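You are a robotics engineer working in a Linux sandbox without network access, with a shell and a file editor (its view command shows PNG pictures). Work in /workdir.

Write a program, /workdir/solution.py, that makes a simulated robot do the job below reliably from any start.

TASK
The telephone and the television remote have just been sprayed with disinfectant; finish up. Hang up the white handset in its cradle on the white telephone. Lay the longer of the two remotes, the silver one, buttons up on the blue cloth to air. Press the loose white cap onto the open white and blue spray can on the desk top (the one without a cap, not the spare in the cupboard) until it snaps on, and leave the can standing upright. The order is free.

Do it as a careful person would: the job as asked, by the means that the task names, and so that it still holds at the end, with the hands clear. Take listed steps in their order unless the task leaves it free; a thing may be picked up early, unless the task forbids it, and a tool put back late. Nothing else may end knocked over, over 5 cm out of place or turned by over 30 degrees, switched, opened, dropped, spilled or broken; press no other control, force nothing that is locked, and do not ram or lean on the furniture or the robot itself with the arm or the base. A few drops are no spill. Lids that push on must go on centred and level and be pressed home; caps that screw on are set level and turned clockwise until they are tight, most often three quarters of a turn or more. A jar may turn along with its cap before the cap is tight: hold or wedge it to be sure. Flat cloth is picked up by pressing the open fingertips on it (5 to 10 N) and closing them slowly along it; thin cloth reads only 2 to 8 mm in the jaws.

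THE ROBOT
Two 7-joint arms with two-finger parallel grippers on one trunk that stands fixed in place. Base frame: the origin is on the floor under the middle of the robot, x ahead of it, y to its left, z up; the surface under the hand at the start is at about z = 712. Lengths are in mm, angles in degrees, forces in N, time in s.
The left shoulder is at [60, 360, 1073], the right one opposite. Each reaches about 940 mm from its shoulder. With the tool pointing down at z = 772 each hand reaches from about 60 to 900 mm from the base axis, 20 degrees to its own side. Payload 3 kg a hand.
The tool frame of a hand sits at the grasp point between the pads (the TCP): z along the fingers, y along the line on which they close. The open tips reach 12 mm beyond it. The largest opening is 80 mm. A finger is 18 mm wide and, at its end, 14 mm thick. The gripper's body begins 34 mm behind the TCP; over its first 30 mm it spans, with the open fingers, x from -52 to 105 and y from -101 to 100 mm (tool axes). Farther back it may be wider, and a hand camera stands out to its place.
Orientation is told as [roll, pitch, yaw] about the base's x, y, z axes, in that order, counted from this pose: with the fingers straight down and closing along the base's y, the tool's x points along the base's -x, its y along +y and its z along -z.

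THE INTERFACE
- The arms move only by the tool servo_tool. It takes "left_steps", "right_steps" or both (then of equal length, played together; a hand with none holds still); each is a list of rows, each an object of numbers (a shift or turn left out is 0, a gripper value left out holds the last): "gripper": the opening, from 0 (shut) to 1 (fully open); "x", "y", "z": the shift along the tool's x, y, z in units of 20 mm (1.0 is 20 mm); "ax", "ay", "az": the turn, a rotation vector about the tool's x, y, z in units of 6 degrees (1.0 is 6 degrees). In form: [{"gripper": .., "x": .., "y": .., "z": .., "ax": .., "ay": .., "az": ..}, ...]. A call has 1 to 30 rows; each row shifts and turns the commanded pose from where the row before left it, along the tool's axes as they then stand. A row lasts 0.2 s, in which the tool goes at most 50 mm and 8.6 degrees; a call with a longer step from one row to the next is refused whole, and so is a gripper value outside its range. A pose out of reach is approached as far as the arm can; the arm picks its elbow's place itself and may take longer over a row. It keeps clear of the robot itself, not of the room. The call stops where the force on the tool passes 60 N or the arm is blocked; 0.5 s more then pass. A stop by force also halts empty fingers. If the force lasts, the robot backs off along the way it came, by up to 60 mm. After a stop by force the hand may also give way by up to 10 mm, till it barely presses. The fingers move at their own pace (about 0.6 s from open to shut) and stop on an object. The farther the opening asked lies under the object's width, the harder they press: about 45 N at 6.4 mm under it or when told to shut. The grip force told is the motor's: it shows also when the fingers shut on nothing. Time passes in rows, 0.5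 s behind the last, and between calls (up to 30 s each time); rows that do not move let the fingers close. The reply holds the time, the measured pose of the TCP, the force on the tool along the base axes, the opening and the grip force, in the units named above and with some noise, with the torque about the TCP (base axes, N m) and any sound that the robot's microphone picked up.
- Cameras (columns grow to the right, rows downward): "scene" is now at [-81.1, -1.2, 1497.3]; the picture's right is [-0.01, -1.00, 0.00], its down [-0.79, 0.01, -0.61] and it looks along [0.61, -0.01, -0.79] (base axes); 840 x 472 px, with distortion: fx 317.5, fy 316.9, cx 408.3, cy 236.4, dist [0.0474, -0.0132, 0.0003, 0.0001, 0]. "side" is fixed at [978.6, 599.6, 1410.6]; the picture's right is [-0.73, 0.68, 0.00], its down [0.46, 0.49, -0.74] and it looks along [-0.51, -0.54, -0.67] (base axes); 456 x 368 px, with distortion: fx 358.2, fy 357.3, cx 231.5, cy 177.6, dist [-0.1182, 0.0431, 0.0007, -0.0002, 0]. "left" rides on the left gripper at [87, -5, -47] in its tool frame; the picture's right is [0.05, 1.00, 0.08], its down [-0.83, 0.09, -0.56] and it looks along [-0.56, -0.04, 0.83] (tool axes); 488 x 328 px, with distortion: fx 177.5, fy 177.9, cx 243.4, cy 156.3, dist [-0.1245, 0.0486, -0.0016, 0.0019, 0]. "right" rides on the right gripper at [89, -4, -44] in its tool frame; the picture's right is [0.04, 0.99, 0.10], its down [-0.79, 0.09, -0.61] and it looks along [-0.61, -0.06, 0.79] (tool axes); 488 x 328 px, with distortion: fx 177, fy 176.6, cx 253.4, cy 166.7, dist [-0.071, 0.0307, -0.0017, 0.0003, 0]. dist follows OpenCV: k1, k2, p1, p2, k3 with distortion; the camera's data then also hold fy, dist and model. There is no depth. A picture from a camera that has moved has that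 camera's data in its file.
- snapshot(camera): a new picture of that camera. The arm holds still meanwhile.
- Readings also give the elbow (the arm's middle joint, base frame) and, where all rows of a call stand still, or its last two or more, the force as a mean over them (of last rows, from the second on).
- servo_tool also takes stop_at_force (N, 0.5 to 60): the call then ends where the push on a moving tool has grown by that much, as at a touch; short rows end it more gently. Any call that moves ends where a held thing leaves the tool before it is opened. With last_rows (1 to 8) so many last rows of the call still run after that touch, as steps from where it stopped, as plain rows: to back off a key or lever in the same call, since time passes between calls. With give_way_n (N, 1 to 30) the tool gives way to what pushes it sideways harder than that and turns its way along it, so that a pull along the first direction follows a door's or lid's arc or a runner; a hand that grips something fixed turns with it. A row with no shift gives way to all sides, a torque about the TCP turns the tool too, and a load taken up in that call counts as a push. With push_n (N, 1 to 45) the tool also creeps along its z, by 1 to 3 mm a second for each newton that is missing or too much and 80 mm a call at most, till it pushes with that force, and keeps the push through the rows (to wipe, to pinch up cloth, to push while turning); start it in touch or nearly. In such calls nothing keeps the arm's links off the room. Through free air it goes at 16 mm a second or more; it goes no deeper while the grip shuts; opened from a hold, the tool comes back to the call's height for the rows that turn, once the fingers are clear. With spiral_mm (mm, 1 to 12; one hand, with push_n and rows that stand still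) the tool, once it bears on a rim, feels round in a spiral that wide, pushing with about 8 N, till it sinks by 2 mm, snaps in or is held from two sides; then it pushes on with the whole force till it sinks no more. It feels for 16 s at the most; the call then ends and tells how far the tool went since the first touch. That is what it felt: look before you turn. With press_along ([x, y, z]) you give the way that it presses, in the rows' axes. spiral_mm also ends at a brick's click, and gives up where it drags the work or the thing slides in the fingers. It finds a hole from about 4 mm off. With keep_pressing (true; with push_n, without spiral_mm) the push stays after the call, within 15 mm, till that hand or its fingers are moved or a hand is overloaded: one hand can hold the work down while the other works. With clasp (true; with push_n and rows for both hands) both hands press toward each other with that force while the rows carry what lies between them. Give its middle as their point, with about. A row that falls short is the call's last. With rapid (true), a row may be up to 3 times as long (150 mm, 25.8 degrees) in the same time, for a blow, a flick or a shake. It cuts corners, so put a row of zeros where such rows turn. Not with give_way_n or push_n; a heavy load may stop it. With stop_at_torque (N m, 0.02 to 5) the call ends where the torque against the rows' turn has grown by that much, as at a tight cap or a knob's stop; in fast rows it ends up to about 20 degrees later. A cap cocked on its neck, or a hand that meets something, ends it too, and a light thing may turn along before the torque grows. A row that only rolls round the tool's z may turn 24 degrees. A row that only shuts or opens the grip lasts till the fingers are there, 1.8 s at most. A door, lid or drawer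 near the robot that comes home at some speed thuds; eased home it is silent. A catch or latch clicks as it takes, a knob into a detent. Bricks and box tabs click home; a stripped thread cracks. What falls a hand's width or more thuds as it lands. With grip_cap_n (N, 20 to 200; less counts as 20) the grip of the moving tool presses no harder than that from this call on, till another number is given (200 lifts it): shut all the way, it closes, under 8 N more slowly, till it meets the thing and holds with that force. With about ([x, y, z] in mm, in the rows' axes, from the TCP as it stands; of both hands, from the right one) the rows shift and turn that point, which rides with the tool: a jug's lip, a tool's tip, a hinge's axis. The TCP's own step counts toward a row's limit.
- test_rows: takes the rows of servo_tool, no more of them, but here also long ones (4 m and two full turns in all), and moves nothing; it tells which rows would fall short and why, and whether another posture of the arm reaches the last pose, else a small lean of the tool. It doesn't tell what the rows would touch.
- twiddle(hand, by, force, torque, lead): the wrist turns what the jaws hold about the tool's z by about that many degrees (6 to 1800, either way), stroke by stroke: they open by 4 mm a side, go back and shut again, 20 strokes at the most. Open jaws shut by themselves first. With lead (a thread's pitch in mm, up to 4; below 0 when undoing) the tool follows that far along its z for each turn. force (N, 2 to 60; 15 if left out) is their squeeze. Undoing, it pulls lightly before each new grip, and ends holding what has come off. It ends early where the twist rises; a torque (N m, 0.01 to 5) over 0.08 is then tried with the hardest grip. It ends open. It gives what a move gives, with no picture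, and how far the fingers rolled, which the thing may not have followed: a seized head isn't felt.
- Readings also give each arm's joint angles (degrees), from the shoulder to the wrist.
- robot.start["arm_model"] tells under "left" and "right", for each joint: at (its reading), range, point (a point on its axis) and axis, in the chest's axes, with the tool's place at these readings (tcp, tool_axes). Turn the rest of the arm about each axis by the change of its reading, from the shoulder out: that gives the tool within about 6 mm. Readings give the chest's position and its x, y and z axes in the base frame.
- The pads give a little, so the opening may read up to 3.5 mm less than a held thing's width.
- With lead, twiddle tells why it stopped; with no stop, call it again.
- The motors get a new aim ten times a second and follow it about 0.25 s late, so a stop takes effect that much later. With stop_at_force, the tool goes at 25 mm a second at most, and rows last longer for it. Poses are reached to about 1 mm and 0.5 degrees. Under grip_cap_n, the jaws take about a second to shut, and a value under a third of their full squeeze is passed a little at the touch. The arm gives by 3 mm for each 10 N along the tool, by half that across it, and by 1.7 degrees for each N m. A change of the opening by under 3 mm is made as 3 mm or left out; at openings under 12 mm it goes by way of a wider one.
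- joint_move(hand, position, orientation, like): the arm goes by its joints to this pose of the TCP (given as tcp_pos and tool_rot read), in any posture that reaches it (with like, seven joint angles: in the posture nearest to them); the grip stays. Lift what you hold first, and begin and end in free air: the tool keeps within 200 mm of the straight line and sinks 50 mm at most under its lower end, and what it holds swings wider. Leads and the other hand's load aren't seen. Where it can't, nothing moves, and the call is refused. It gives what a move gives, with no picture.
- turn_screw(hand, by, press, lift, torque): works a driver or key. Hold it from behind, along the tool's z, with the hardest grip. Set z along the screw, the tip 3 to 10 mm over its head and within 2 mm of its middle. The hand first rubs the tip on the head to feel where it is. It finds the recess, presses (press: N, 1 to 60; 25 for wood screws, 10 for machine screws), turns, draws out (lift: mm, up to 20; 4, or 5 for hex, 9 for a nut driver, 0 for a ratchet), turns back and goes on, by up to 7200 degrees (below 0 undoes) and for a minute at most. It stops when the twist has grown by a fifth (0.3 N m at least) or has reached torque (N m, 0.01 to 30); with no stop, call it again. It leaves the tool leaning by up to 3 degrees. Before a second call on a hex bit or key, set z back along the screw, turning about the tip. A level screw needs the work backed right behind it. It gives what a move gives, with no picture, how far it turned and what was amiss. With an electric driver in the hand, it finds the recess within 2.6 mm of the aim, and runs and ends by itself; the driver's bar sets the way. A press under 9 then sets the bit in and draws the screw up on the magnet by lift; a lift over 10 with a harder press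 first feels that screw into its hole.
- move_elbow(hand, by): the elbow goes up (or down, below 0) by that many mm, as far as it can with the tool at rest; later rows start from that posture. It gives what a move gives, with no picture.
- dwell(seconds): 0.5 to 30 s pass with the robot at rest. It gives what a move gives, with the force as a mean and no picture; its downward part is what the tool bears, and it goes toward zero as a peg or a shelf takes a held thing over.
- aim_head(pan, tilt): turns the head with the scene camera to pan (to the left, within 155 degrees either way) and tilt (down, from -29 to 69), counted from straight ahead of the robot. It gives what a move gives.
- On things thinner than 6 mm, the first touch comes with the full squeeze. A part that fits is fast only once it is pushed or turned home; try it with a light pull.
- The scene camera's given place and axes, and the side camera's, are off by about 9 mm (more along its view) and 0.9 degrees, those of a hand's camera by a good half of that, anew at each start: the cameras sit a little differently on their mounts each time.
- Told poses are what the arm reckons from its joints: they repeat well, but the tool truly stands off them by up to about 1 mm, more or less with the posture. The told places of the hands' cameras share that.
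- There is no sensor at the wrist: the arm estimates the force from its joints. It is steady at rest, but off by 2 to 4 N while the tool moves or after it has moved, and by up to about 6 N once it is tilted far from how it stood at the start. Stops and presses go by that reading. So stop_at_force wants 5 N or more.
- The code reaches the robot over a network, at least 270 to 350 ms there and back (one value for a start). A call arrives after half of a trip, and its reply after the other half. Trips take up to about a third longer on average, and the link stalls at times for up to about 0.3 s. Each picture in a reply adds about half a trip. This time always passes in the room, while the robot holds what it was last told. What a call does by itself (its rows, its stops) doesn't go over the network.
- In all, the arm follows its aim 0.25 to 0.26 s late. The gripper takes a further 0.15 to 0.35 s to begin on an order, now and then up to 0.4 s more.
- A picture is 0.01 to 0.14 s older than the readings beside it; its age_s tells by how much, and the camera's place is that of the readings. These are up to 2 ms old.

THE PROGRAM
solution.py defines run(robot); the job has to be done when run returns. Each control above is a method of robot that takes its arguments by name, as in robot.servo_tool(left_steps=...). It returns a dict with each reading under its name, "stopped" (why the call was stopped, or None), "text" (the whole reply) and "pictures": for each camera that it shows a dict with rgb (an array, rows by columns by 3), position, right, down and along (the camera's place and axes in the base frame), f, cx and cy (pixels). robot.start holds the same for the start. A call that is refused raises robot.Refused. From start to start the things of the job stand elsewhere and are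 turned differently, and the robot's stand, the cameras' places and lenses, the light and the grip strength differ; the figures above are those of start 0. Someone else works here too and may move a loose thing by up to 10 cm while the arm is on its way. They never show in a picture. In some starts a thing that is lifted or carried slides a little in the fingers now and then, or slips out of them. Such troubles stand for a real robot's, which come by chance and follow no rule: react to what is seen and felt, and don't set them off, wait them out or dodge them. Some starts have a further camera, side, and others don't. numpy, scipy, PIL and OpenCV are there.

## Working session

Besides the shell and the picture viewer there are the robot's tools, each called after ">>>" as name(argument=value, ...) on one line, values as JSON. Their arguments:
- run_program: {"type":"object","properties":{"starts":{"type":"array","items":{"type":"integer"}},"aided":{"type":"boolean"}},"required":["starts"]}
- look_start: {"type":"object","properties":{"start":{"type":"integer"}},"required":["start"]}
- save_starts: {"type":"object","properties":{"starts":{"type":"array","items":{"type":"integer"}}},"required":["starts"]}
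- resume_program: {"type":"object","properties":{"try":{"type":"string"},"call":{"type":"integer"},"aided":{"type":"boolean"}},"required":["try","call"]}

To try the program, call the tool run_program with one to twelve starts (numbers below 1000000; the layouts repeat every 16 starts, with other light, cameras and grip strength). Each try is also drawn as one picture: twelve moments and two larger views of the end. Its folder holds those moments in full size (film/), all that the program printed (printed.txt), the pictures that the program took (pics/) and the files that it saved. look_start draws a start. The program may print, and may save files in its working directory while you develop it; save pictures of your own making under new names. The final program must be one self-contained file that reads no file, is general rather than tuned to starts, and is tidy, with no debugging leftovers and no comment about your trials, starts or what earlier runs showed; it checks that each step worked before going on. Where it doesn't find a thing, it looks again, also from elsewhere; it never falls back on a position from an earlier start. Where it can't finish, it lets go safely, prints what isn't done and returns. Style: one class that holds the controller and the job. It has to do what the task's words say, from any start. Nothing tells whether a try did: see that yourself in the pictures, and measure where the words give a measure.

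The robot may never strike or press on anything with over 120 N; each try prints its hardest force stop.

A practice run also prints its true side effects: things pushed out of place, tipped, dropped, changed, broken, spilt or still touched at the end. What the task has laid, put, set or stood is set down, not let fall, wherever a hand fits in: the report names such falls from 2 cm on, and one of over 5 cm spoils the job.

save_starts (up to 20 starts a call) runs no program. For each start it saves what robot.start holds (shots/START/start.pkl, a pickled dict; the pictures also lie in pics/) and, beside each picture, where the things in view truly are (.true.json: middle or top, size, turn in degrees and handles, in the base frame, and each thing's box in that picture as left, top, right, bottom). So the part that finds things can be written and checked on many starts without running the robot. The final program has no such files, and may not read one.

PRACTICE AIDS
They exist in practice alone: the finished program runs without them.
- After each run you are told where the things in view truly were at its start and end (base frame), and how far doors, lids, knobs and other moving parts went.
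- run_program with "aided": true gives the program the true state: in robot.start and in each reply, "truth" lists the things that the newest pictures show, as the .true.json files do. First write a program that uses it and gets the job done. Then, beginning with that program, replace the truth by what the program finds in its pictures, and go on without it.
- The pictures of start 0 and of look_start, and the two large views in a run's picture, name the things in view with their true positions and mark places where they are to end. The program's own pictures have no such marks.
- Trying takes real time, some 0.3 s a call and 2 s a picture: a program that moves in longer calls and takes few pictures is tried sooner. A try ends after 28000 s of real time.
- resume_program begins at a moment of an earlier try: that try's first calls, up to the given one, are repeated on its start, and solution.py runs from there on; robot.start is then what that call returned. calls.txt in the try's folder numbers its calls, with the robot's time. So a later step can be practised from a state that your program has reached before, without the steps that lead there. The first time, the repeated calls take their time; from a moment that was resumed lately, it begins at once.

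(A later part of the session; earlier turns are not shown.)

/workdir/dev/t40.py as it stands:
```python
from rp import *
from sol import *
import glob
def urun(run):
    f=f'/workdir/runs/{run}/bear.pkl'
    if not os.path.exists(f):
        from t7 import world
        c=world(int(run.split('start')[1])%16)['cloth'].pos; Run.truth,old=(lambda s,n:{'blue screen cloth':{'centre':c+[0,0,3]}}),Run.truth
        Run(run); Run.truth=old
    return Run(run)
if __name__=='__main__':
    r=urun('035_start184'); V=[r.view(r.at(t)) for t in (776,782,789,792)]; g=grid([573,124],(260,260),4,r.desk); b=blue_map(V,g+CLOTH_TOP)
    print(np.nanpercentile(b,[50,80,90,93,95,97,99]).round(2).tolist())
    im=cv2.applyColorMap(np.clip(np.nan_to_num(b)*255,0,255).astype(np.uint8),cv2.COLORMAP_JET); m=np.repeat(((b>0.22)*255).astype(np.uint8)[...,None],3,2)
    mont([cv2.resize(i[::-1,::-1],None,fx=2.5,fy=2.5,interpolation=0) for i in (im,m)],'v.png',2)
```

```bash
cd /workdir && cat dev/p3.py
```

```text
# ---------------------------------------------------------------- the arms

SHOULDER = {hand: np.array([60.0, 360.0 * side, 1073.0]) for hand, side in SIDE.items()}
FLANGE_BACK, WRIST_OFFSET, FOREARM_OFFSET, LIMB_RADIUS = 207.0, 88.0, 62.0, 54.0
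TIGHT_FOLD, EASY_STRETCH, FULL_STRETCH = 235.0, 675.0, 714.0
PALM = ((-22, -102, -110), (22, 102, -34))
HAND_BOXES = [PALM, ((-54, -48, -110), (32, 48, -49)), ((30, -28, -115), (106, 22, -36)),
              ((-60, -60, -210), (60, 60, -105))]
FINGER_ROOM, FINGERTIP = 15.0, 12.0
# Where things may be held. The roll turns the tool round the thing's length, the pitches lean it about its closing
# line, and the setbacks draw it back. The risk counts only if the thing is lifted.
Hold = partial(Record, roll=0, yaws=(0, 180), setbacks=(0,), risk=0)
HOLDS = {
    "handset": [Hold(x=x, z=31, width=38 + (x / 27) ** 4, roll=roll, pitches=(0, 10, 18, 25, 32), setbacks=(0, 6),
                     risk=(roll / 5) ** 2 + 4 * bool(roll))
                for x in (0, -15, 15, -28, 28, -38, 38) for roll in (0, -10, 10, -18, 18, -26, 26)]
    + [Hold(x=side * x, z=31, width=width, roll=roll, pitches=(-25, -12, 0, 14, 27), setbacks=(4, 10), risk=80)
       for side in (1, -1) for roll, x, width in ((0, 43, 43), (90, 26, 21.5), (-90, 26, 21.5), (180, 45, 44))],
    "remote": [Hold(x=x, z=15, width=46.5, pitches=(0, 10, 20, 30)) for x in (0, -15, 15, -30, 30, -55, 55, -75, 75)],
    "cap": [Hold(x=0, z=24, width=53.5, yaws=range(0, 360, 20), pitches=range(-180, 180, 12), setbacks=(2, 6, 10))],
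}


def tool_pose(pos, yaw, pitch=0.0, roll=0.0):
    return Record(pos=np.array(pos, float), axes=turn(UP * yaw) @ turn([0, pitch, 0]) @ turn([roll, 0, 0]) @ TOOL_DOWN)


def angles_of(hand, pose):
    """Yaw, pitch and roll, with the yaw counted within the range that the wrist turns through."""
    roll, pitch, yaw = Rotation.from_matrix(pose.axes @ TOOL_DOWN).as_euler("xyz", degrees=True)
    midway = heading(pose.pos - SHOULDER[hand]) - 45 * SIDE[hand]
    return np.array([midway + wrap(yaw - midway), pitch, roll])


def arm_at(hand, pose):
    """Where flange and wrist are at a tool pose, how far the arm stretches and its wrist twists."""
    flange = pose.pos - FLANGE_BACK * pose.axes[:, 2]
    inward = unit((SHOULDER[hand] - flange) @ pose.axes * [1, 1, 0])
    wrist = flange + WRIST_OFFSET * pose.axes @ inward
    return Record(flange=flange, wrist=wrist, stretch=np.linalg.norm(wrist - SHOULDER[hand]),
                  twist=abs(wrap(heading(inward) + 45 * SIDE[hand])))


def drawn_in(hand, pose, stretch=FULL_STRETCH - 10):
    """The pose, shifted level toward the shoulder as far as is needed to reach it."""
    for _ in range(4):
        excess = max(arm_at(hand, pose).stretch - stretch, 0)
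        pose = changed(pose, pos=pose.pos + excess * unit((SHOULDER[hand] - pose.pos) * [1, 1, 0]))
    return pose


def backed_off(pose):
    return changed(pose, pos=pose.pos - 130 * pose.axes[:, 2])


def between(hand, start, end, shares):
    """Tool poses at these shares of the way from start to end."""
    first, last = angles_of(hand, start), angles_of(hand, end)
    return [tool_pose(start.pos + share * (end.pos - start.pos), *(first + share * (last - first)))
            for share in shares]


def rows_through(poses):
    steps = [relative(a, b) for a, b in zip(poses, poses[1:])]
    return [dict(zip(("x", "y", "z", "ax", "ay", "az"), np.r_[step.pos / 20, turn_of(step.axes) / 6].tolist()))
            for step in steps]


def finger_boxes(opening):
    return [np.sort([(-10, side * opening / 2, -34), (10, side * (opening / 2 + thickness), end)], 0)
            for side in (1, -1) for thickness, end in ((14, FINGERTIP), (27, -FINGERTIP))]


def box_points(box, margin):
    """A lattice of points that fills a box and a margin round it."""
    return np.array(list(product(*np.linspace(np.subtract(box[0], margin), np.add(box[1], margin), 7).T)))


def gap_between(frame, boxes, points):
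    """The least distance between points and boxes that are given relative to a frame."""
    local = ((points - frame.pos) @ frame.axes)[:, None]
    low, high = np.array(boxes).transpose(1, 0, 2)
    outside = np.maximum(np.maximum(low - local, local - high), 0)
    return float(np.sqrt((outside * outside).sum(2).min(initial=1e6)))


def box_of(thing):
    return [thing.scale * BOUNDS[thing.kind]]


def surface_of(thing):
    """Points that stand for a thing when keeping clear of it."""
    points = []
    for part in SHAPES[thing.kind]:
        rim = cv2.convexHull(part[:, :2].astype(np.float32))[:, 0]
        rim = np.vstack([rim, rim[:1]])
        run = np.r_[0, np.cumsum(np.linalg.norm(np.diff(rim, axis=0), axis=1))]
        rim = np.column_stack([np.interp(np.arange(0, run[-1], 14), run, column) for column in rim.T])
        top = part[:, 2].max()
        rings = [(1, z) for z in np.arange(top, part[:, 2].min(), -30)] + [(0.6, top), (0.2, top)]
        points += [np.c_[rim.mean(0) + size * (rim - rim.mean(0)), np.full(len(rim), z)] for size, z in rings]
    points = np.vstack(points)
    return placed(thing, points[np.unique(np.round(points / 12), axis=0, return_index=True)[1]])


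def clearances(hand, pose, opening, obstacles):
    """How far the hand, the wrist and the forearm stay from the desk and from each thing on it."""
    arm = arm_at(hand, pose)
    forearm = np.linspace(arm.wrist, 0.7 * arm.wrist + 0.3 * SHOULDER[hand], 6)
    inner_side = SIDE[hand] * unit(np.cross(arm.wrist - arm.flange, pose.axes[:, 2]))
    limbs = np.vstack([arm.flange, (arm.flange + arm.wrist) / 2, forearm, forearm + FOREARM_OFFSET * inner_side])
    lowest = min(pose.pos[2] + (HAND_BOXES * pose.axes[2]).min(1).sum(1).min(), limbs[:, 2].min() - LIMB_RADIUS)
    boxes = HAND_BOXES + finger_boxes(opening)
    return np.array([lowest - obstacles.desk]
                    + [min(gap_between(pose, boxes, points), cdist(limbs, points).min() - LIMB_RADIUS)
                       for points in obstacles.things if level_distance(points[0], pose.pos) < 520])


def strain(hand, pose, opening, obstacles):
    """What a tool pose costs in lean, stretch, twist and nearness to things; infinite if it won't do."""
    lean = 180 - lean_of(pose)
    if lean > 62:
        return np.inf
    arm = arm_at(hand, pose)
    if arm.stretch > FULL_STRETCH or arm.twist > 152:
        return np.inf
    gaps = clearances(hand, pose, opening, obstacles)
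    if gaps.min() < 5:
        return np.inf
    excesses = np.r_[lean / 17, (arm.stretch - EASY_STRETCH) / 8, (arm.twist - 115) / 20, (28 - gaps) / 5,
                     (TIGHT_FOLD - level_distance(arm.wrist, SHOULDER[hand])) / 5]
    return float((np.maximum(excesses, 0) ** 2).sum())


def grasps_of(thing):
    """The ways to hold a thing: tool poses relative to it, each with a hand, an opening and a cost."""
    grasps, own = [], np.vstack(SHAPES[thing.kind]) * thing.scale
    for hold in HOLDS[thing.kind]:
        point, width = np.array([hold.x, 0, hold.z]) * thing.scale, hold.width * thing.scale
        for yaw, pitch in product(hold.yaws, hold.pitches):
            axes = turn([hold.roll, 0, 0]) @ tool_pose(UP, yaw, pitch).axes
            poses = [Record(pos=point - setback * axes[:, 2], axes=axes) for setback in hold.setbacks]
            grasps += [changed(pose, hand=hand, yaw=yaw, roll=hold.roll, cost=(hold.x / 12) ** 2, risk=hold.risk,
                               width=width, opening=min(width + FINGER_ROOM, FULL_OPENING))
                       for pose in poses if gap_between(pose, HAND_BOXES, own) > 2.5 for hand in SIDE][:2]
    return grasps


def held_by(grasp, thing):
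    """A thing's pose relative to the tool that holds it by this grasp."""
    return relative(grasp, relative(thing, thing))


def presses_on(handset, side):
    """The ways to press open or shut fingertips on one side of the handset's back, in the form of grasps."""
    pitched = [(pitch, 0) for pitch in (0, 10, 20, 30, 40, 48, 55)]
    askew = list(product((-15, 0, 22, 42), (-40, -20, 20, 40)))
    places = [*product([46], (0, -25, 25), [13], (90, 270), pitched),
              *product([0], (-62, 62), [16], range(0, 360, 20), pitched + askew)]
    presses = []
    for hand, (opening, x, y, yaw, lean) in product(SIDE, places):
        pose = tool_pose(handset.scale * np.array([x, side * y, 41.5]), yaw, *lean)
        tip = np.clip([0, -2 * side, -6] @ pose.axes, -1, 1) * [7, 11, FINGERTIP]
        presses.append(changed(pose, pos=pose.pos - pose.axes @ tip, hand=hand, width=None, opening=opening,
                               cost=40 + (x / 12) ** 2, risk=np.inf))
    return presses


def workable(thing, grasps, obstacles):
    """The grasps that work on a thing where it lies, cheapest first."""
    rated = [changed(grasp, cost=grasp.cost + strain(grasp.hand, carried(thing, grasp), grasp.opening, obstacles))
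             for grasp in grasps]
    return sorted((grasp for grasp in rated if grasp.cost < np.inf), key=lambda grasp: grasp.cost)


def swing_cost(grasp, start, end):
    """A cost for the turn of the wrist between two poses of a thing; the handset winds up its cord."""
    first, last = (angles_of(grasp.hand, carried(pose, grasp))[0] for pose in (start, end))
    return ((last - first) / (45 if start.kind == "handset" else 90)) ** 2


def transfers(thing, grasps, goals, obstacles, slack=15.0):
    """The cheapest ways to take a thing by one of its workable grasps to one of the goals."""
    found, best = [], np.inf
    for grasp, goal in product(grasps, goals):
        cost = grasp.cost + goal.cost + (0 if goal.manner == "slid" else grasp.risk)
        if cost > best + slack:
            continue
        if thing.kind in ROUND:
            goal = changed(goal, axes=goal.axes @ turn(UP * -grasp.yaw))
        cost += strain(grasp.hand, carried(goal, grasp), grasp.opening, obstacles)
        if cost < np.inf:
            found.append(Record(grasp=grasp, goal=goal, cost=cost + swing_cost(grasp, thing, goal)))
            best = min(best, found[-1].cost)
    return sorted(found, key=lambda way: way.cost)


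def varied(grasps):
    """The two cheapest grasps for each hand, each side from which it comes and each part of the thing."""
    groups = {}
    for grasp in sorted(grasps, key=lambda grasp: grasp.cost):
        groups.setdefault((grasp.hand, *np.round(grasp.axes[:, 1:].flat), round(grasp.pos[0] / 45)), []).append(grasp)
    return sorted((grasp for group in groups.values() for grasp in group[:2]), key=lambda grasp: grasp.cost)


def onward_cost(grasp, goals, obstacles):
    """What it costs to take a thing on to a goal by this grasp; one from the side or below needs another turn."""
    direct = min(strain(grasp.hand, carried(goal, grasp), grasp.opening, obstacles) for goal in goals[:18])
    return grasp.cost + grasp.risk + min(direct, 70) + max(118 - lean_of(grasp), 0)


def relays(thing, firsts, stops, goals, obstacles):
    """Ways to take a thing to a stop from which a new grasp has it easier to take it on toward a goal."""
    def from_above(grasps, pose):
        return [grasp for grasp in grasps if pose.axes[2] @ grasp.axes[:, 2] < -0.47]

    def prospect(pose):
        return min((grasp.cost + (swing_cost(grasp, pose, goals[0]) if len(goals) == 1 else 0)
                    for grasp in workable(pose, from_above(seconds, pose), obstacles)), default=np.inf)

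    seconds = varied(changed(grasp, cost=onward_cost(grasp, goals, obstacles)) for grasp in grasps_of(thing))
    hopes = [(stop.cost + from_above(seconds, stop)[0].cost, stop) for stop in stops if from_above(firsts, stop)]
    present = prospect(thing) if thing.pos[2] < obstacles.desk + 100 else np.inf
    found, best = [], np.inf
    for hope, stop in sorted(hopes, key=lambda pair: pair[0]):
        if hope + firsts[0].cost > best + 10:
            break
        for way in transfers(thing, from_above(firsts, stop), [stop], obstacles, 0)[:1]:
            if way.cost + hope - stop.cost < best + 10 and (onward := prospect(stop)) < present - 10:
                found.append(changed(way, cost=way.cost + onward))
                best = min(best, found[-1].cost)
    return found


def handovers(handset, grasps, point, goals, obstacles):
    """Ways to hold the handset out at a point, for the other hand to take it by its back or a quarter turn nearer."""
    boxes, found = HAND_BOXES + finger_boxes(60), []
    hand_points = np.vstack([box_points(box, 0) for box in boxes])
    for grasp, taker in product(grasps, grasps_of(handset)):
        if (taker.hand == grasp.hand or abs(taker.roll) != max(abs(grasp.roll) - 90, 0)
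                or abs(taker.pos[0] - grasp.pos[0]) < 40
                or gap_between(grasp, boxes, taker.pos + hand_points @ taker.axes.T) < 6):
            continue
        halfway = turn([-taker.roll - wrap(grasp.roll - taker.roll) / 2, 0, 0])
        onward = 15 + onward_cost(taker, goals, obstacles)
        for yaw in range(0, 360, 30):
            meeting = changed(handset, pos=point, axes=turn(UP * yaw) @ halfway, manner="handed", taker=taker)
            if SIDE[grasp.hand] * meeting.axes[1] @ unit(taker.axes[:, 2] - grasp.axes[:, 2]) > 0.45:
                meeting.cost = onward + strain(taker.hand, carried(meeting, taker), taker.opening, obstacles)
                found += transfers(handset, [grasp], [meeting], obstacles)
    return found


def way_is_clear(hand, start, end, held, opening, obstacles, margin):
    """Whether the hand and what it moves stay clear of the obstacles between two tool poses."""
    everything = np.vstack(obstacles.things)
    for pose in between(hand, start, end, np.linspace(0, 1, 21)):
        pose = drawn_in(hand, pose, FULL_STRETCH)
        if min(*clearances(hand, pose, opening, obstacles),
               gap_between(carried(pose, held), box_of(held), everything)) < margin:
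            return False
    return True


def slides_freely(thing, stop, points):
    """Whether a thing can be drawn over the desk to a stop, by less than a third of a turn, past these points."""
    swing = wrap(heading(stop.axes[:, 0]) - heading(thing.axes[:, 0]))
    leeway = min(gap_between(thing, box_of(thing), points) - 2, 8)
    poses = (Record(pos=thing.pos + share * (stop.pos - thing.pos), axes=turn(UP * share * swing) @ thing.axes)
             for share in np.arange(0.1, 1, 0.1))
    return abs(swing) < 120 and all(gap_between(pose, box_of(thing), points) > max(leeway, 0) for pose in poses)
```

```bash
cd /workdir && cat dev/p1.py
```

```text
"""Hang up the handset, lay the long remote on the cloth and snap the cap onto the spray can.

The robot surveys the desk with its head and both hand cameras, works out from these pictures how
the cameras truly sit, and finds each thing by fitting its outline. Lengths are in mm, angles in
degrees, forces in N; places are in the base frame unless said otherwise.
"""
from functools import partial
from itertools import product
from types import SimpleNamespace as Record

import cv2
import numpy as np
from scipy.ndimage import binary_opening, gaussian_filter1d, label, maximum_filter
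from scipy.optimize import least_squares
from scipy.spatial.distance import cdist
from scipy.spatial.transform import Rotation

UP = np.array([0.0, 0.0, 1.0])
TOOL_DOWN = np.diag([-1.0, 1.0, -1.0])
SIDE = {"left": 1, "right": -1}
OTHER = {"left": "right", "right": "left"}
FULL_OPENING = 80.0
OFF_PICTURE = -99.0


# ---------------------------------------------------------------- geometry

def unit(vectors):
    return vectors / np.maximum(np.linalg.norm(vectors, axis=-1, keepdims=True), 1e-9)


def wrap(angle, period=360.0):
    return (angle + period / 2) % period - period / 2


def turn(vector):
    """The rotation matrix of a rotation vector."""
    return cv2.Rodrigues(np.radians(np.asarray(vector, float)))[0]


def turn_of(matrix):
    return Rotation.from_matrix(matrix).as_rotvec(degrees=True)


def heading(vector):
    return float(np.degrees(np.arctan2(vector[1], vector[0])))


def changed(record, **fields):
    return Record(**{**vars(record), **fields})


def placed(thing, points):
    """Points of a thing's model, in the base frame."""
    return thing.pos + thing.scale * np.asarray(points, float) @ thing.axes.T


def raised(pose, height):
    return changed(pose, pos=pose.pos + UP * height)


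def at_height(pose, z):
    return raised(pose, z - pose.pos[2])


def relative(frame, pose):
    """A pose as seen from another."""
    return changed(pose, pos=(pose.pos - frame.pos) @ frame.axes, axes=frame.axes.T @ pose.axes)


def carried(frame, pose):
    """A pose given relative to another, in the base frame."""
    return changed(pose, pos=frame.pos + frame.axes @ pose.pos, axes=frame.axes @ pose.axes)


def level_distance(a, b):
    return float(np.linalg.norm(a[:2] - b[:2]))


def lean_of(thing):
    return float(np.degrees(np.arccos(np.clip(thing.axes[2, 2], -1, 1))))


def levelled(thing):
    """A thing set quite upright, if it is nearly so."""
    return changed(thing, axes=turn(UP * heading(thing.axes[:, 0]))) if lean_of(thing) < 4 else thing


def grid(middle, half, step, z):
    """A level grid of points, with x along its rows and y along its columns."""
    xs, ys = (np.arange(middle[i] - half[i], middle[i] + half[i] + 1e-6, step) for i in (0, 1))
    x, y = np.meshgrid(xs, ys, indexing="ij")
    return np.stack([x, y, np.full(x.shape, float(z))], -1)


def spacing_of(plane):
    return plane[1, 0, 0] - plane[0, 0, 0]


# ---------------------------------------------------------------- shapes
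# A shape is a list of convex parts. Its origin is under its middle, its x along its length.
# The sizes are nominal: the scale of the workplace is measured.

def slab(half_x, half_y, corner, levels, at=(0, 0)):
    """A block with round corners; levels are (z, inset)."""
    angles = np.radians(np.add.outer(np.arange(4) * 90, np.linspace(0, 90, 9)).ravel())
    rim = np.c_[np.cos(angles), np.sin(angles)]
    centres = np.repeat([[1, 1], [-1, 1], [-1, -1], [1, -1]], 9, 0) * [half_x - corner, half_y - corner]
    return np.vstack([np.c_[centres + rim * (corner - inset) + at, np.full(36, z)] for z, inset in levels])


def lathe(levels, at=(0, 0)):
    """A round body; levels are (z, radius)."""
    return slab(0, 0, 0, [(z, -radius) for z, radius in levels], at)


def bar(sections):
    """The pieces of a rounded bar; sections are (x, half width, lowest z, highest z)."""
    angles = np.radians(np.arange(0, 360, 15))
    y, z = (np.sign(c) * abs(c) ** 0.7 for c in (np.cos(angles), np.sin(angles)))
    rings = [np.c_[np.full(24, x), y * half, (low + high) / 2 + z * (high - low) / 2]
             for x, half, low, high in sections]
    return [np.vstack(pair) for pair in zip(rings, rings[1:])]


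HALF_HANDSET = [(0, 19.6, 21.6, 43), (30, 19.5, 21, 43), (45, 21.7, 20.7, 43), (60, 24.6, 18, 43),
                (75, 25.9, 14, 42), (86, 23.4, 14.4, 39.5), (92, 19, 17.7, 35.5), (95.3, 11, 22, 27.6)]
CLOTH_SIDE, CLOTH_TOP = 145.0, np.array([0.0, 0.0, 4.5])
CRADLE = np.array([0.6, 44.0, 32.0])
CAP_SEAT = np.array([0.0, 0.0, 139.0])
CORD_SOCKET, CORD_PLUG = np.array([-105.0, -12.0, 0.0]), np.array([-105.0, 0.0, 0.0])
DOME = [lathe([(143, 23.5), (146, 23), (153, 15), (159, 16)]), lathe([(159, 8.5), (176, 7.6)])]
SHAPES = {
    "handset": bar([(-x, *rest) for x, *rest in HALF_HANDSET[:0:-1]] + HALF_HANDSET)
    + [lathe([(0, 21.5), (5, 24), (22, 25.8)], (x, 0)) for x in (-66.6, 66.6)],
    "phone": [slab(102.2, 79, 26, [(5.4, 1), (27.5, 0), (32, 2.3)])]
    + [lathe([(32, 30), (40, 30)], CRADLE[:2] + (x, 0)) for x in (-68, 68)],
    "remote": [slab(101.2, 23, 18, [(2, 3), (8, 0), (18, 0), (22, 1.3)])],
    "cap": [lathe([(0, 27.8), (40, 27.1), (43, 26.4)])],
    "can": [lathe([(0, 31), (93, 31)]), lathe([(134, 30.5), (139, 29)]), *DOME],
    "dome": DOME,
    "green can": [lathe([(0, 31), (147, 31)])],
    "black can": [lathe([(0, 30), (168, 30)])],
    "cloth": [slab(CLOTH_SIDE / 2, CLOTH_SIDE / 2, 2, [(0, 0), (3, 0)])],
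}
BOUNDS = {kind: np.array([np.vstack(parts).min(0), np.vstack(parts).max(0)]) for kind, parts in SHAPES.items()}
ROUND = ("cap", "can", "dome", "green can", "black can")
DARK_BANDS = {"can": [(-1, 14), (92, 125)]}
CAN_FRONT = {"can": [(25, 30), (50, 30), (80, 30), (103, 30), (122, 30), (146, 22), (167, 8)],
             "green can": [(z, 28) for z in (15, 50, 90, 120, 140)] + [(147, -22)],
             "black can": [(z, 22) for z in (12, 40, 70, 100, 130, 160)]}
ATTITUDES = {"cap": [np.eye(3)] + [turn(UP * yaw) @ turn([0, 90, 0]) for yaw in range(0, 180, 20)],
             "handset": [turn([roll, 0, 0]) for roll in (0, 90, -90, 180)],
             "remote": [turn([0, pitch, 0]) for pitch in (0, 8, -8)]}


def centre_of(thing):
    return placed(thing, BOUNDS[thing.kind].mean(0))


def resting(thing, axes, point):
    """A thing turned to these axes, resting on a level top with its centre over this point of it."""
    thing = changed(thing, pos=np.zeros(3), axes=axes)
    lowest = placed(thing, np.vstack(SHAPES[thing.kind]))[:, 2].min()
    return changed(thing, pos=point - [*centre_of(thing)[:2], lowest])


# ---------------------------------------------------------------- pictures

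def make_view(camera, picture):
    axes = Rotation.from_matrix(np.column_stack([picture[k] for k in ("right", "down", "along")])).as_matrix()
    pos = np.array(picture["position"], float)
    rgb = cv2.GaussianBlur(np.asarray(picture["rgb"], np.float32), (0, 0), 0.6)
    return Record(camera=camera, rgb=rgb, grey=rgb.mean(2), told_pos=pos, told_axes=axes, pos=pos, axes=axes,
                  focal=np.array([picture["f"], picture.get("fy", picture["f"])], float),
                  centre=np.array([picture["cx"], picture["cy"]], float),
                  dist=np.array(picture.get("dist", np.zeros(5)), float),
                  clear=np.ones(rgb.shape[:2], np.float32))


def remount(view, offset):
    """Correct a view's pose by a shift and a turn in the camera's own axes."""
    view.pos = view.told_pos + view.told_axes @ offset[:3]
    view.axes = view.told_axes @ turn(offset[3:])


def project(view, points):
    local = (points - view.pos) @ view.axes
    depth = np.maximum(local[..., 2], 1e-3)
    x, y = np.clip(local[..., 0] / depth, -3, 3), np.clip(local[..., 1] / depth, -3, 3)
    k1, k2, p1, p2, k3 = view.dist
    r = x * x + y * y
    gain = 1 + r * (k1 + r * (k2 + r * k3))
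    pixels = np.stack([x * gain + 2 * p1 * x * y + p2 * (r + 2 * x * x),
                       y * gain + p1 * (r + 2 * y * y) + 2 * p2 * x * y], -1) * view.focal + view.centre
    pixels[(depth < 4) | (r > 5) | (1 + 3 * k1 * r + 5 * k2 * r * r < 0.1)] = OFF_PICTURE
    return pixels


def read(image, pixels):
    """An image's values at pixel positions; 0 outside it."""
    where = np.asarray(pixels, np.float32)
    flat = where.ndim == 2
    values = cv2.remap(image, where[None] if flat else where, None, cv2.INTER_LINEAR,
                       borderMode=cv2.BORDER_CONSTANT, borderValue=0)
    return values[0] if flat else values


def blank(view, points):
    """Mark the picture as blocked where the hull of these points lies."""
    pixels = project(view, points)
    pixels = pixels[pixels[:, 0] != OFF_PICTURE]
    if len(pixels) > 2:
        cv2.fillConvexPoly(view.clear, cv2.convexHull(pixels.astype(np.int32)), 0.0)


def match_patches(views, plane, half=9, reach=30):
    """Pairs of sights of one spot: the two views' numbers and the spot in each camera's axes."""
    step = spacing_of(plane)
    maps = []
    for view in views:
        pixels = project(view, plane)
        usable = (read(view.clear, pixels) > 0.99) & (unit(view.pos - plane)[..., 2] > 0.45)
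        usable = cv2.erode(usable.astype(np.uint8), np.ones((2 * half + 3,) * 2, np.uint8), borderValue=0)
        maps.append((read(np.log(view.grey + 20), pixels), usable))
    pairs = []
    for i, (image, usable) in enumerate(maps):
        corners = cv2.goodFeaturesToTrack(image, 150, 0.02, 10, mask=usable, blockSize=9)
        corners = [] if corners is None else corners.reshape(-1, 2).astype(int)
        for (col, row), j in product(corners, range(len(maps))):
            if j == i or not maps[j][1][row, col]:
                continue
            top, left = max(row - half - reach, 0), max(col - half - reach, 0)
            fit = cv2.matchTemplate(maps[j][0][top:row + half + reach + 1, left:col + half + reach + 1],
                                    image[row - half:row + half + 1, col - half:col + half + 1],
                                    cv2.TM_CCOEFF_NORMED)
            _, best, _, (c, r) = cv2.minMaxLoc(fit)
            near = fit[max(r - 1, 0):r + 2, max(c - 1, 0):c + 2].astype(float)
            fit[max(r - 3, 0):r + 4, max(c - 3, 0):c + 4] = 0
            r, c = top + r + half, left + c + half
            if best < 0.85 or near.size < 9 or 1 - fit.max() < 1.8 * (1 - best) or not maps[j][1][r, c]:
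                continue
            cross = (near[2, 2] + near[0, 0] - near[0, 2] - near[2, 0]) / 4
            bend = np.array([[near[:, 1] @ [1, -2, 1], cross], [cross, near[1] @ [1, -2, 1]]])
            if np.linalg.det(bend) > 1e-6:
                shift = np.linalg.solve(bend, [near[0, 1] - near[2, 1], near[1, 0] - near[1, 2]]) * step / 2
                pairs.append([i, j, *((plane[row, col] - views[i].pos) @ views[i].axes),
                              *((plane[r, c] + [*shift, 0] - views[j].pos) @ views[j].axes)])
    return np.array(pairs).reshape(-1, 8)


def solve_mounts(views, pairs):
    """The correction of each camera's mount that makes the paired sight lines meet."""
    first, second = pairs[:, :2].astype(int).T
    focal = np.array([view.focal[0] for view in views])
    noise = 0.25 * np.hypot(pairs[:, 4] / focal[first], pairs[:, 7] / focal[second])
    cameras = sorted({view.camera for view in views})
    likely = np.concatenate([np.array([4, 4, 8, 0.35, 0.35, 0.35]) * (1 if c in SIDE else 1.8) for c in cameras])

    def misses(offsets):
        for view in views:
            remount(view, offsets.reshape(-1, 6)[cameras.index(view.camera)])
        pos, axes = np.array([view.pos for view in views]), np.array([view.axes for view in views])
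        a = np.einsum("nij,nj->ni", axes[first], pairs[:, 2:5])
        b = np.einsum("nij,nj->ni", axes[second], pairs[:, 5:])
        across = unit(np.cross(pos[second] - pos[first], a + b))
        return np.r_[((a - b) * across).sum(1) / noise, offsets / likely]

    offsets = np.zeros(len(likely))
    for tolerance in (8, 3, 1):
        offsets = least_squares(misses, offsets, loss="cauchy", f_scale=tolerance, x_scale=likely).x
    return dict(zip(cameras, offsets.reshape(-1, 6)))


def lowest_level(views, pairs, guess):
    """The lowest height, near the guess, at which many paired sight lines meet."""
    feet, slopes = [], []
    for numbers, sights in ((pairs[:, 0], pairs[:, 2:5]), (pairs[:, 1], pairs[:, 5:])):
        eyes = np.array([views[int(n)].pos for n in numbers])
        rays = np.array([views[int(n)].axes @ sight for n, sight in zip(numbers, sights)])
        slopes.append(rays / rays[:, 2:])
        feet.append(eyes - slopes[-1] * eyes[:, 2:])
    spread = slopes[0] - slopes[1]
    heights = ((feet[1] - feet[0]) * spread).sum(1) / (spread * spread).sum(1)
    level = np.percentile([guess, *heights[abs(heights - guess) < 60]], 8)
    for width in (3, 2, 2, 1.5, 1.5):
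        level = np.average(heights, weights=np.exp(-((heights - level) / width) ** 2) + 1e-30)
    return float(level)


# ---------------------------------------------------------------- outlines

def outline(view, thing, spacing=3.0):
    """Model points on a thing's outline in a view, with their pixels and outward normals."""
    hulls, points, tangents, beyond = [], [], [], []
    for part in SHAPES[thing.kind]:
        local = (placed(thing, part) - view.pos) @ view.axes
        ahead = local[:, 2] > 4
        if ahead.sum() < 3:
            continue
        flat = local[ahead, :2] / local[ahead, 2:] * view.focal[0]
        order = cv2.convexHull(flat.astype(np.float32), returnPoints=False).ravel()
        corners, solid = flat[order], part[ahead][order]
        sides, solid_sides = np.roll(corners, -1, 0) - corners, np.roll(solid, -1, 0) - solid
        normals = unit(sides[:, ::-1] * [1, -1])
        lengths = np.linalg.norm(sides, axis=1)
        run = np.r_[0, np.cumsum(np.minimum(lengths, 300))]
        along = np.interp(np.arange(spacing / 2, run[-1], spacing), run, np.arange(len(run)))
        side, share = along.astype(int), (along % 1)[:, None]
        hulls.append((normals[lengths > 0.01], (normals * corners).sum(1)[lengths > 0.01]))
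        points.append(solid[side] + share * solid_sides[side])
        tangents.append(unit(solid_sides[side]))
        beyond.append(corners[side] + share * sides[side] + 0.3 * normals[side])
    if not hulls:
        return np.zeros((0, 3)), np.zeros((0, 2)), np.zeros((0, 2))
    points, tangents, beyond = np.vstack(points), np.vstack(tangents), np.vstack(beyond)
    keep = ~np.any([(beyond @ normals.T < limits).all(1) for normals, limits in hulls], 0)
    for low, high in DARK_BANDS.get(thing.kind, ()):
        keep &= (points[:, 2] < low) | (points[:, 2] > high)
    pixels = project(view, placed(thing, points[keep]))
    sides = project(view, placed(thing, points[keep] + 0.1 * tangents[keep])) - pixels
    return points[keep], pixels, unit(sides[:, ::-1] * [1, -1])


def find_edges(view, thing, search):
    """Where light turns to dark across the visible outline, within search mm of it."""
    points, pixels, normals = outline(view, thing)
    if not len(points):
        return None
    seen = (read(view.clear, pixels + 2 * normals) > 0.99) & (read(view.clear, pixels - 2 * normals) > 0.99)
    if seen.sum() < 8:
        return None
    points, pixels, normals = points[seen], pixels[seen], normals[seen]
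    per_mm = view.focal[0] / np.linalg.norm(placed(thing, points) - view.pos, axis=1)
    span = np.clip(search * per_mm, 2.0, 40.0)[:, None]
    steps = np.arange(-np.ceil(span.max()) - 3, np.ceil(span.max()) + 3.1, 0.5)
    across = pixels[:, None] + steps[None, :, None] * normals[:, None]
    aside = (normals[:, ::-1] * [1, -1])[:, None]
    profile = np.mean([read(view.grey, across + k * aside) for k in (-1, 0, 1)], 0)
    usable = gaussian_filter1d(np.min([read(view.clear, across + k * aside) for k in (-1, 1)], 0), 1.5) > 0.99
    fall = -2 * gaussian_filter1d(profile, 1.0, order=1)
    contrast = fall / (profile + 10) * usable
    peak = (fall >= np.roll(fall, 1, 1)) & (fall > np.roll(fall, -1, 1)) & (abs(steps) <= span)
    merit = np.where(peak, contrast, 0) * (1 - 0.6 * (steps / span) ** 2)
    row, best = np.arange(len(points)), np.clip(merit.argmax(1), 1, len(steps) - 2)
    before, at, after = (fall[row, best + k] for k in (-1, 0, 1))
    gap = steps[best] + 0.25 * (before - after) / np.minimum(before - 2 * at + after, -1e-6)
    weight = np.clip((contrast[row, best] - 0.03) / 0.12, 0, 1) * peak[row, best]
    return Record(points=points, pixels=pixels, normals=normals, gap=gap * (weight > 0), weight=weight,
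                  noise=np.hypot(0.4, 0.35 * per_mm))


def nudged(thing, move):
    """A thing shifted (3 numbers), turned (3) and grown (1)."""
    return changed(thing, pos=thing.pos + move[:3], axes=turn(move[3:6]) @ thing.axes,
                   scale=thing.scale * (1 + move[6]))


def fit_outline(views, thing, freedoms, searches=(12, 8, 5, 3, 2, 2)):
    """Fit a thing to the edges in the views. Each freedom is a move of a size to be expected.

    The result's support is the share of its visible outline that lies on an edge.
    """
    freedoms = np.asarray(freedoms, float)
    total = np.zeros(len(freedoms))
    for search in searches:
        slopes, gaps, weights, points = [], [], [], []
        trials = [nudged(thing, 0.01 * move) for move in freedoms]
        for view in views:
            edges = find_edges(view, thing, search)
            if edges is None:
                continue
            slope = np.array([((project(view, placed(trial, edges.points)) - edges.pixels) * edges.normals).sum(1)
                              for trial in trials]).T
            slopes.append(100 * slope / edges.noise[:, None])
            gaps.append(edges.gap / edges.noise)
            weights.append(edges.weight * (abs(slope) < 20).all(1))
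            points.append(edges.points)
        if not gaps:
            return changed(thing, support=0.0, seen=0)
        slope, gap, weight = np.vstack(slopes), np.concatenate(gaps), np.concatenate(weights)
        step = np.zeros(len(freedoms))
        for tolerance in np.geomspace(search, max(1.2, search / 4), 5):
            trust = 0.3 * weight / (1 + ((gap - slope @ step) / tolerance) ** 2) ** 2
            step = np.linalg.solve(slope.T @ (slope * trust[:, None]) + np.eye(len(step)),
                                   slope.T @ (trust * gap) - total)
        total += step
        thing = nudged(thing, step @ freedoms)
    on_edge = weight * (abs(gap - slope @ step) < 2)
    support = on_edge.mean()
    if thing.kind not in ROUND:
        lengthwise = np.vstack(points)[:, 0] / BOUNDS[thing.kind][1, 0]
        ends = [np.mean([*on_edge[end], support, support]) for end in (lengthwise > 0.85, lengthwise < -0.85)]
        support = min(support, (support + min(ends) + 0.15) / 2)
    return changed(thing, support=float(support), seen=len(gap))
```

```bash
cd /workdir && cat dev/p2.py; cat dev/t52.py; cat dev/sum.sh; cat dev/strip.py; cat dev/ed.py
```

```text
def freedoms(shift=0.0, rise=0.0, tilt=0.0, yaw=0.0, growth=0.0):
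    moves = np.diag([shift, shift, rise, tilt, tilt, yaw, growth])
    return moves[moves.any(1)]


# ---------------------------------------------------------------- finding things

def colours(view, points):
    """Log colours of points in a view; NaN where it has no clear sight of them from above."""
    pixels = project(view, points)
    seen = (read(view.clear, pixels) > 0.99) & (unit(view.pos - points)[..., 2] > 0.3)
    return np.where(seen[..., None], np.log(read(view.rgb, pixels) + 12), np.nan)


def quantile(stack, share=0.5):
    """The value that this share of the stack lies under, along its first axis and leaving out NaN."""
    ordered = np.sort(stack, 0)
    rank = share * np.maximum(np.isfinite(ordered).sum(0, keepdims=True) - 1, 0)
    return sum(np.take_along_axis(ordered, k.astype(int), 0)[0] for k in (np.floor(rank), np.ceil(rank))) / 2


def light_map(views, plane, share=0.5):
    """How much lighter than the desk each point of a plane is; a small share leaves out gloss."""
    maps = [colours(view, plane).mean(2) for view in views]
    return quantile([m - np.nanpercentile(m, 25) if np.isfinite(m).any() else m for m in maps], share)


def blue_map(views, plane):
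    """How much bluer than white each point of a plane is."""
    image = quantile([colours(view, plane) for view in views])
    light, blue = image.mean(2), image[..., 2] - image[..., 0]
    return blue - np.median(blue[light >= np.nanpercentile(light, 98.5)]) if np.isfinite(light).any() else blue


def find_cloth(views, plane, scale):
    """The cloth: the largest blue patch, whose pieces may be parted by what lies on it."""
    step = spacing_of(plane)
    blue = blue_map(views, plane + CLOTH_TOP)
    area = (scale * CLOTH_SIDE / step) ** 2
    bluest = np.sort(np.nan_to_num(blue), None)[-int(0.3 * area)]
    mask = binary_opening(blue > max(0.22, bluest - 0.22), iterations=round(8 / step))
    labels, count = label(maximum_filter(mask, round(70 / step)))
    if not count:
        return None
    points = plane[mask & (labels == np.bincount(labels[mask], blue[mask]).argmax())]
    if not 0.3 < len(points) / area < 2:
        return None
    middle, _, yaw = cv2.minAreaRect(points[:, :2].astype(np.float32))
    return Record(kind="cloth", pos=np.array([*middle, plane[0, 0, 2]]), axes=turn(UP * yaw), scale=scale, sure=True)


def footprint(kind, scale, yaw, step):
    """A template that answers to a light thing on a dark ground."""
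    radius = scale * np.linalg.norm(np.vstack(SHAPES[kind])[:, :2], axis=1).max()
    border = round((9 + 0.1 * radius) / step)
    half = int(radius / step) + border + 1
    inside = np.zeros((2 * half + 1,) * 2, np.float32)
    for part in SHAPES[kind]:
        corners = (part @ turn(UP * yaw).T)[:, 1::-1] * scale / step + half
        cv2.fillConvexPoly(inside, cv2.convexHull(np.round(corners * 16).astype(np.int32)), 1.0, shift=4)
    around = cv2.dilate(inside, cv2.getStructuringElement(cv2.MORPH_ELLIPSE, (2 * border + 1,) * 2)) - inside
    return inside / inside.sum() - around / around.sum()


def light_likeness(views, kind, desk, scale, yaws):
    """For each yaw and each point of the desk: how much it looks as if this light thing lay there."""
    light = light_map(views, desk + UP * 0.62 * scale * BOUNDS[kind][1, 2])
    light = np.clip(np.nan_to_num(light, nan=0.4), 0, None).astype(np.float32)
    return np.array([cv2.filter2D(light, -1, footprint(kind, scale, yaw, spacing_of(desk))) for yaw in yaws])


def can_likeness(views, kind, desk, scale):
    """For each point of the desk: how much better than those around it the colours above it match this can."""
    cues = []
    for view in views:
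        ground = colours(view, desk).reshape(-1, 3)
        if np.isnan(ground).all():
            continue
        toward = unit((view.pos - desk) * [1, 1, 0])
        tones = np.array([colours(view, desk + scale * (UP * z + toward * radius)) for z, radius in CAN_FRONT[kind]])
        red, green, blue = np.moveaxis(tones - np.nanpercentile(ground, 35, axis=0), -1, 0)
        light = (red + green + blue) / 3
        if kind == "can":
            label, band, top = light[:3].mean(0), light[3:5].mean(0), light[5:].mean(0)
            cue = np.min([label, top, label - band + 0.1, 1.5 * (blue - red)[3:5].mean(0)], 0)
        elif kind == "green can":
            cue = 1.5 * np.sort(2 * green - red - blue - 0.15, 0)[:3].mean(0)
        else:
            cue = np.sort(np.minimum(3 * (green - red), 2 * (0.25 - light)), 0)[:3].mean(0)
        cues.append(np.clip(cue, 0, 0.5))
    likeness = 1.7 * np.nansum(cues, 0) / (np.isfinite(cues).sum(0) + 2) + np.zeros(desk.shape[:2])
    here, around = (cv2.GaussianBlur(likeness, (0, 0), blur / spacing_of(desk)) for blur in (10, 45))
    return (here - around)[None]


def candidates(views, kind, desk, scale, count=5):
    """The likeliest poses of a thing that stands on one of these points of the desk."""
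    yaws = np.arange(0, 1 if kind in ROUND else 180, 7.5)
    scores = can_likeness(views, kind, desk, scale) if kind in CAN_FRONT else \
        light_likeness(views, kind, desk, scale, yaws)
    best = scores.max(0)
    peaks = map(tuple, np.argwhere((best == maximum_filter(best, 13)) & (best > 0.08)))
    return [Record(kind=kind, pos=desk[at], axes=turn(UP * yaws[scores[:, at[0], at[1]].argmax()]), scale=scale,
                   likeness=best[at]) for at in sorted(peaks, key=lambda at: -best[at])[:count]]


def without(view, *things):
    """The view with these things marked as blocking it."""
    view = changed(view, clear=view.clear.copy())
    for thing in things:
        parts = SHAPES[thing.kind]
        for part in [np.vstack(parts)] if thing.kind in ROUND else parts:
            blank(view, placed(thing, part + 1.5 * unit(part - part.mean(0))))
    return view


def turned_round(thing):
    """A thing turned end for end."""
    turned = changed(thing, axes=thing.axes @ turn([0, 180, 0] if thing.kind == "cap" else UP * 180))
    return changed(turned, pos=turned.pos + centre_of(thing) - centre_of(turned))


def merit_of(fit):
    """How much to believe a fit; most things lie upright."""
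    return (fit.support + 0.08 * (lean_of(fit) < 5)) * fit.likeness ** 0.3


def fit_tumbled(views, guesses):
    """The best fits of a thing that may lie any way up, and askew, at one of these places."""
    moves = freedoms(shift=10, rise=6, tilt=10, yaw=8)
    fits = [fit_outline(views, resting(guess, guess.axes @ axes, guess.pos), moves, (12, 8, 5, 3))
            for guess in guesses for axes in ATTITUDES[guess.kind]]
    return [fit_outline(views, fit, moves, (8, 5, 5, 3, 2, 2)) for fit in sorted(fits, key=merit_of)[-4:]]


def lightness(views, thing, points):
    """The log brightness at points of a thing's model, as the darker views have it."""
    tones = np.array([colours(view, placed(thing, points)).mean(1) for view in views])
    seen = np.isfinite(tones).any(0)
    return np.nanpercentile(tones[:, seen], 30, axis=0).mean() if seen.any() else np.nan


def hollowness(view, cap):
    """How much a view speaks for the cap's open end being where the model has it: a light rim, an uneven inside."""
    eye = (view.pos - cap.pos) @ cap.axes
    rim = lathe([(0, 1.0)])
    tones = colours(view, placed(cap, rim * np.reshape([6, 12, 18, 20, 22, 24, 25, 26, 27], (-1, 1, 1)))).mean(2)
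    if unit(eye)[2] > -0.25 or np.isnan(tones).any():
        return 0.0
    ridge = (tones[5:].max(0) - tones[2:5].mean(0))[rim @ unit(eye) < 0.1].mean()
    sharpness = view.focal[0] * eye[2] / (eye @ eye)
    return 5 * sharpness ** 2 * float(np.clip(ridge + tones[:3].std() - 0.14, -0.15, 0.15))


def cord_likeness(views, handset):
    """How much it looks as if something thin and light came out of the handset's cord end."""
    fan = np.array(list(product([-1], np.linspace(-0.3, 0.3, 5), np.linspace(-0.4, 0.2, 5))))
    points = placed(handset, [-94, 0, 24] + fan * np.arange(4, 18, 2)[:, None, None])
    cues = []
    for view in views:
        size = 2 * round(11 * view.focal[0] / np.linalg.norm(points[0, 0] - view.pos)) + 1
        disc = cv2.getStructuringElement(cv2.MORPH_ELLIPSE, (size, size))
        thin, pixels = cv2.morphologyEx(np.log(view.grey + 12), cv2.MORPH_TOPHAT, disc), project(view, points)
        cues.append(np.where(read(without(view, handset).clear, pixels) > 0.99, read(thin, pixels), np.nan))
    return np.log(np.nan_to_num(quantile(cues, 0.4)).max(1).mean() + 0.05)


def right_way_round(views, thing):
    """Tell a thing's two ends apart: the handset's by its cord, the phone's by its display, the cap's by its hollow."""
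    ways = (thing, turned_round(thing))
    if thing.kind == "handset":
        merits = [cord_likeness(views, way) for way in ways]
    elif thing.kind == "phone":
        merits = [-lightness(views, way, [(x, y, 32) for x in (62, 74) for y in (-15, -28, -42, -55)]) for way in ways]
    elif thing.kind == "cap":
        merits = [sum(hollowness(view, way) for view in views) + 0.18 * way.axes[2, 2] for way in ways]
    else:
        merits = [1.0, 0.0]
    return changed(ways[int(merits[1] > merits[0])], sure=bool(abs(merits[0] - merits[1]) > 0.2))


def shows_buttons(views, remote):
    keys = [(x, y, 23) for x in (41, 59) for y in (-10.5, 10.5)]
    face = [(x, 0, 22) for x in (50, 68, 72, 90)]
    return any(lightness(views, way, face) - lightness(views, way, keys) > 0.15
               for way in (remote, turned_round(remote)))
from t40 import *
from multiprocessing import Pool
D=pickle.load(open('/tmp/loads.pkl','rb'))
def one(i):
    d=D[i]; j=DeskJob(Record(start={'t':0})); j.load=Record(hand='left',held=d.held); out=[]
    for t,v,tool in d.shots:
        v.shaded=True; j.look=lambda h:v; j.pose=lambda h:tool; j.check_load(); h=j.load.held
        out.append([*(h.pos-d.held.pos)[[0,2]],turn_of(h.axes@d.held.axes.T)[1],getattr(h,'support',0)])
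    return np.array(out)
with Pool(2) as p: R=p.map(one,range(len(D)))
pickle.dump(R,open(f'/tmp/loads_{sys.argv[1]}.pkl','wb'))
for k in STEPS:
    A=[r for r,d in zip(R,D) if d.kind==k]; J=np.concatenate([np.linalg.norm(np.diff(r[:,:3],axis=0),axis=1) for r in A]); E=np.array([r[-1] for r in A])
    print(k,len(A),'jumps',np.percentile(J,[50,80,90,95,100]).round(1).tolist(),'final |x|,|z|,|p| 50/90',np.percentile(abs(E[:,:3]),[50,90],axis=0).T.round(1).tolist(),'support',np.percentile(np.vstack(A)[:,3],[0,10,50]).round(2).tolist())
    print('   ',[(d.run[:3]+'_'+d.run[9:],r[-1,:3].round().astype(int).tolist()) for r,d in zip(R,D) if d.kind==k and np.linalg.norm(r[-1,:3])>(2.8 if k=='cap' else 5)])
#!/bin/sh
# sum.sh runprefix : short account of each try
for d in /workdir/runs/$1_start*; do echo "== $(basename $d)"; grep -h "^plan\|^heard\|^TROUBLE\|^missed\|^met early\|^slip off\|^press more" $d/debug.txt | sed 's/  */ /g; s/\[ /[/g' | awk '/^plan/{print $1,$2,$3,$4,$5,$6,$7,$(NF-2);next}{print}' | tr '\n' ';' | cut -c1-900; echo; for k in handset cap remote; do grep "^in place.* $k " $d/debug.txt | tail -1 | sed 's/  */ /g; s/in place? //; s/{.*}//; s/None//' | tr '\n' '|'; done; echo; done
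import re,ast
src=''.join(open(f'/workdir/dev/p{i}.py').read() for i in (1,2,3,4))
out=[l for l in src.split('\n') if not l.endswith('# DEBUG') and not l.lstrip().startswith('debug(')]
t=re.sub(r'\n{4,}','\n\n\n','\n'.join(out)); ast.parse(t); assert 'debug' not in t.lower()
open('/workdir/solution.py','w').write(t); print(len(out),'lines; long:',[i+1 for i,l in enumerate(t.split('\n')) if len(l)>120])
def ed(f,*pairs):
    s=open(f).read()
    for a,b in zip(pairs[::2],pairs[1::2]):
        assert s.count(a)==1,(f,s.count(a),a[:70])
        s=s.replace(a,b)
    open(f,'w').write(s)
def swap(f,start,end,new):
    s=open(f).read(); assert s.count(start)==1,(f,s.count(start),start); i=s.index(start); k=s.index(end,i)
    open(f,'w').write(s[:i]+new+s[k:])
```

```bash
cd /workdir && sed -n 494,535p dev/p4.py; cat dev/t40.py; ls -la /tmp/loads*.pkl; nproc
```

```text
    # ------------------------------------------------------------ handling

    def work_on(self, kind, troubled):
        """Make one move toward a step's end, look at the outcome, and tell whether the step is done."""
        base = BASE_OF[kind]
        if troubled or not (self.things[kind] and self.things[base] and self.things[kind].sure):
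            self.locate(kind, base)
            if self.is_done(kind):
                return True
        self.park_both()
        way = self.plan(kind)
        if kind in HOME and self.in_place(kind):
            self.press_on_top(kind, way.grasp)
        elif way.goal.manner == "slid":
            self.slide(kind, way)
        else:
            self.take(kind, way.grasp)
            while way.goal.manner == "handed":
                self.hand_over(way.goal)
                way = self.plan(kind, way.goal.taker)
            self.put(way.goal)
        self.locate(*([kind, base] if way.goal.base else [kind]))
        return self.is_done(kind)

    def in_place(self, kind):
        """Whether a thing is where it belongs. One that fell there is still to be set down properly."""
        thing, base = self.things[kind], levelled(self.things[BASE_OF[kind]])
        off = thing.pos - placed(base, SEATS[base.kind])
        debug("in place?", self.now["t"], kind, off.round(1), round(lean_of(thing), 1), self.gone_home, getattr(thing, "buttons_up", None))
        return (np.hypot(*off[:2]) < (35 if kind == "remote" else 6) and abs(off[2]) < 5 and lean_of(thing) < 5
                and kind not in self.fallen)

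    def is_done(self, kind):
        return self.in_place(kind) and (kind in self.gone_home if kind in HOME else self.things[kind].buttons_up)

    def approach(self, kind, grasp):
        """Bring the hand to just over a grasp, checking on the way that the thing is still there."""
        hand = grasp.hand
        self.travel(hand, at_height(carried(levelled(self.things[kind]), grasp), self.travel_height()))
        self.set_opening(hand, grasp.opening)
        for height in (90, 35, 22):
            seen, view = self.things[kind], self.look(hand)
from rp import *
from sol import *
import glob
def urun(run):
    f=f'/workdir/runs/{run}/bear.pkl'
    if not os.path.exists(f):
        from t7 import world
        c=world(int(run.split('start')[1])%16)['cloth'].pos; Run.truth,old=(lambda s,n:{'blue screen cloth':{'centre':c+[0,0,3]}}),Run.truth
        Run(run); Run.truth=old
    return Run(run)
if __name__=='__main__':
    r=urun('035_start184'); V=[r.view(r.at(t)) for t in (776,782,789,792)]; g=grid([573,124],(260,260),4,r.desk); b=blue_map(V,g+CLOTH_TOP)
    print(np.nanpercentile(b,[50,80,90,93,95,97,99]).round(2).tolist())
    im=cv2.applyColorMap(np.clip(np.nan_to_num(b)*255,0,255).astype(np.uint8),cv2.COLORMAP_JET); m=np.repeat(((b>0.22)*255).astype(np.uint8)[...,None],3,2)
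    mont([cv2.resize(i[::-1,::-1],None,fx=2.5,fy=2.5,interpolation=0) for i in (im,m)],'v.png',2)
-rw-r--r-- 1 agent agent 1341733067 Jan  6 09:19 /tmp/loads.pkl
-rw-r--r-- 1 agent agent      17949 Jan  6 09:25 /tmp/loads_both.pkl
-rw-r--r-- 1 agent agent      17949 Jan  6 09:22 /tmp/loads_old.pkl
2
```

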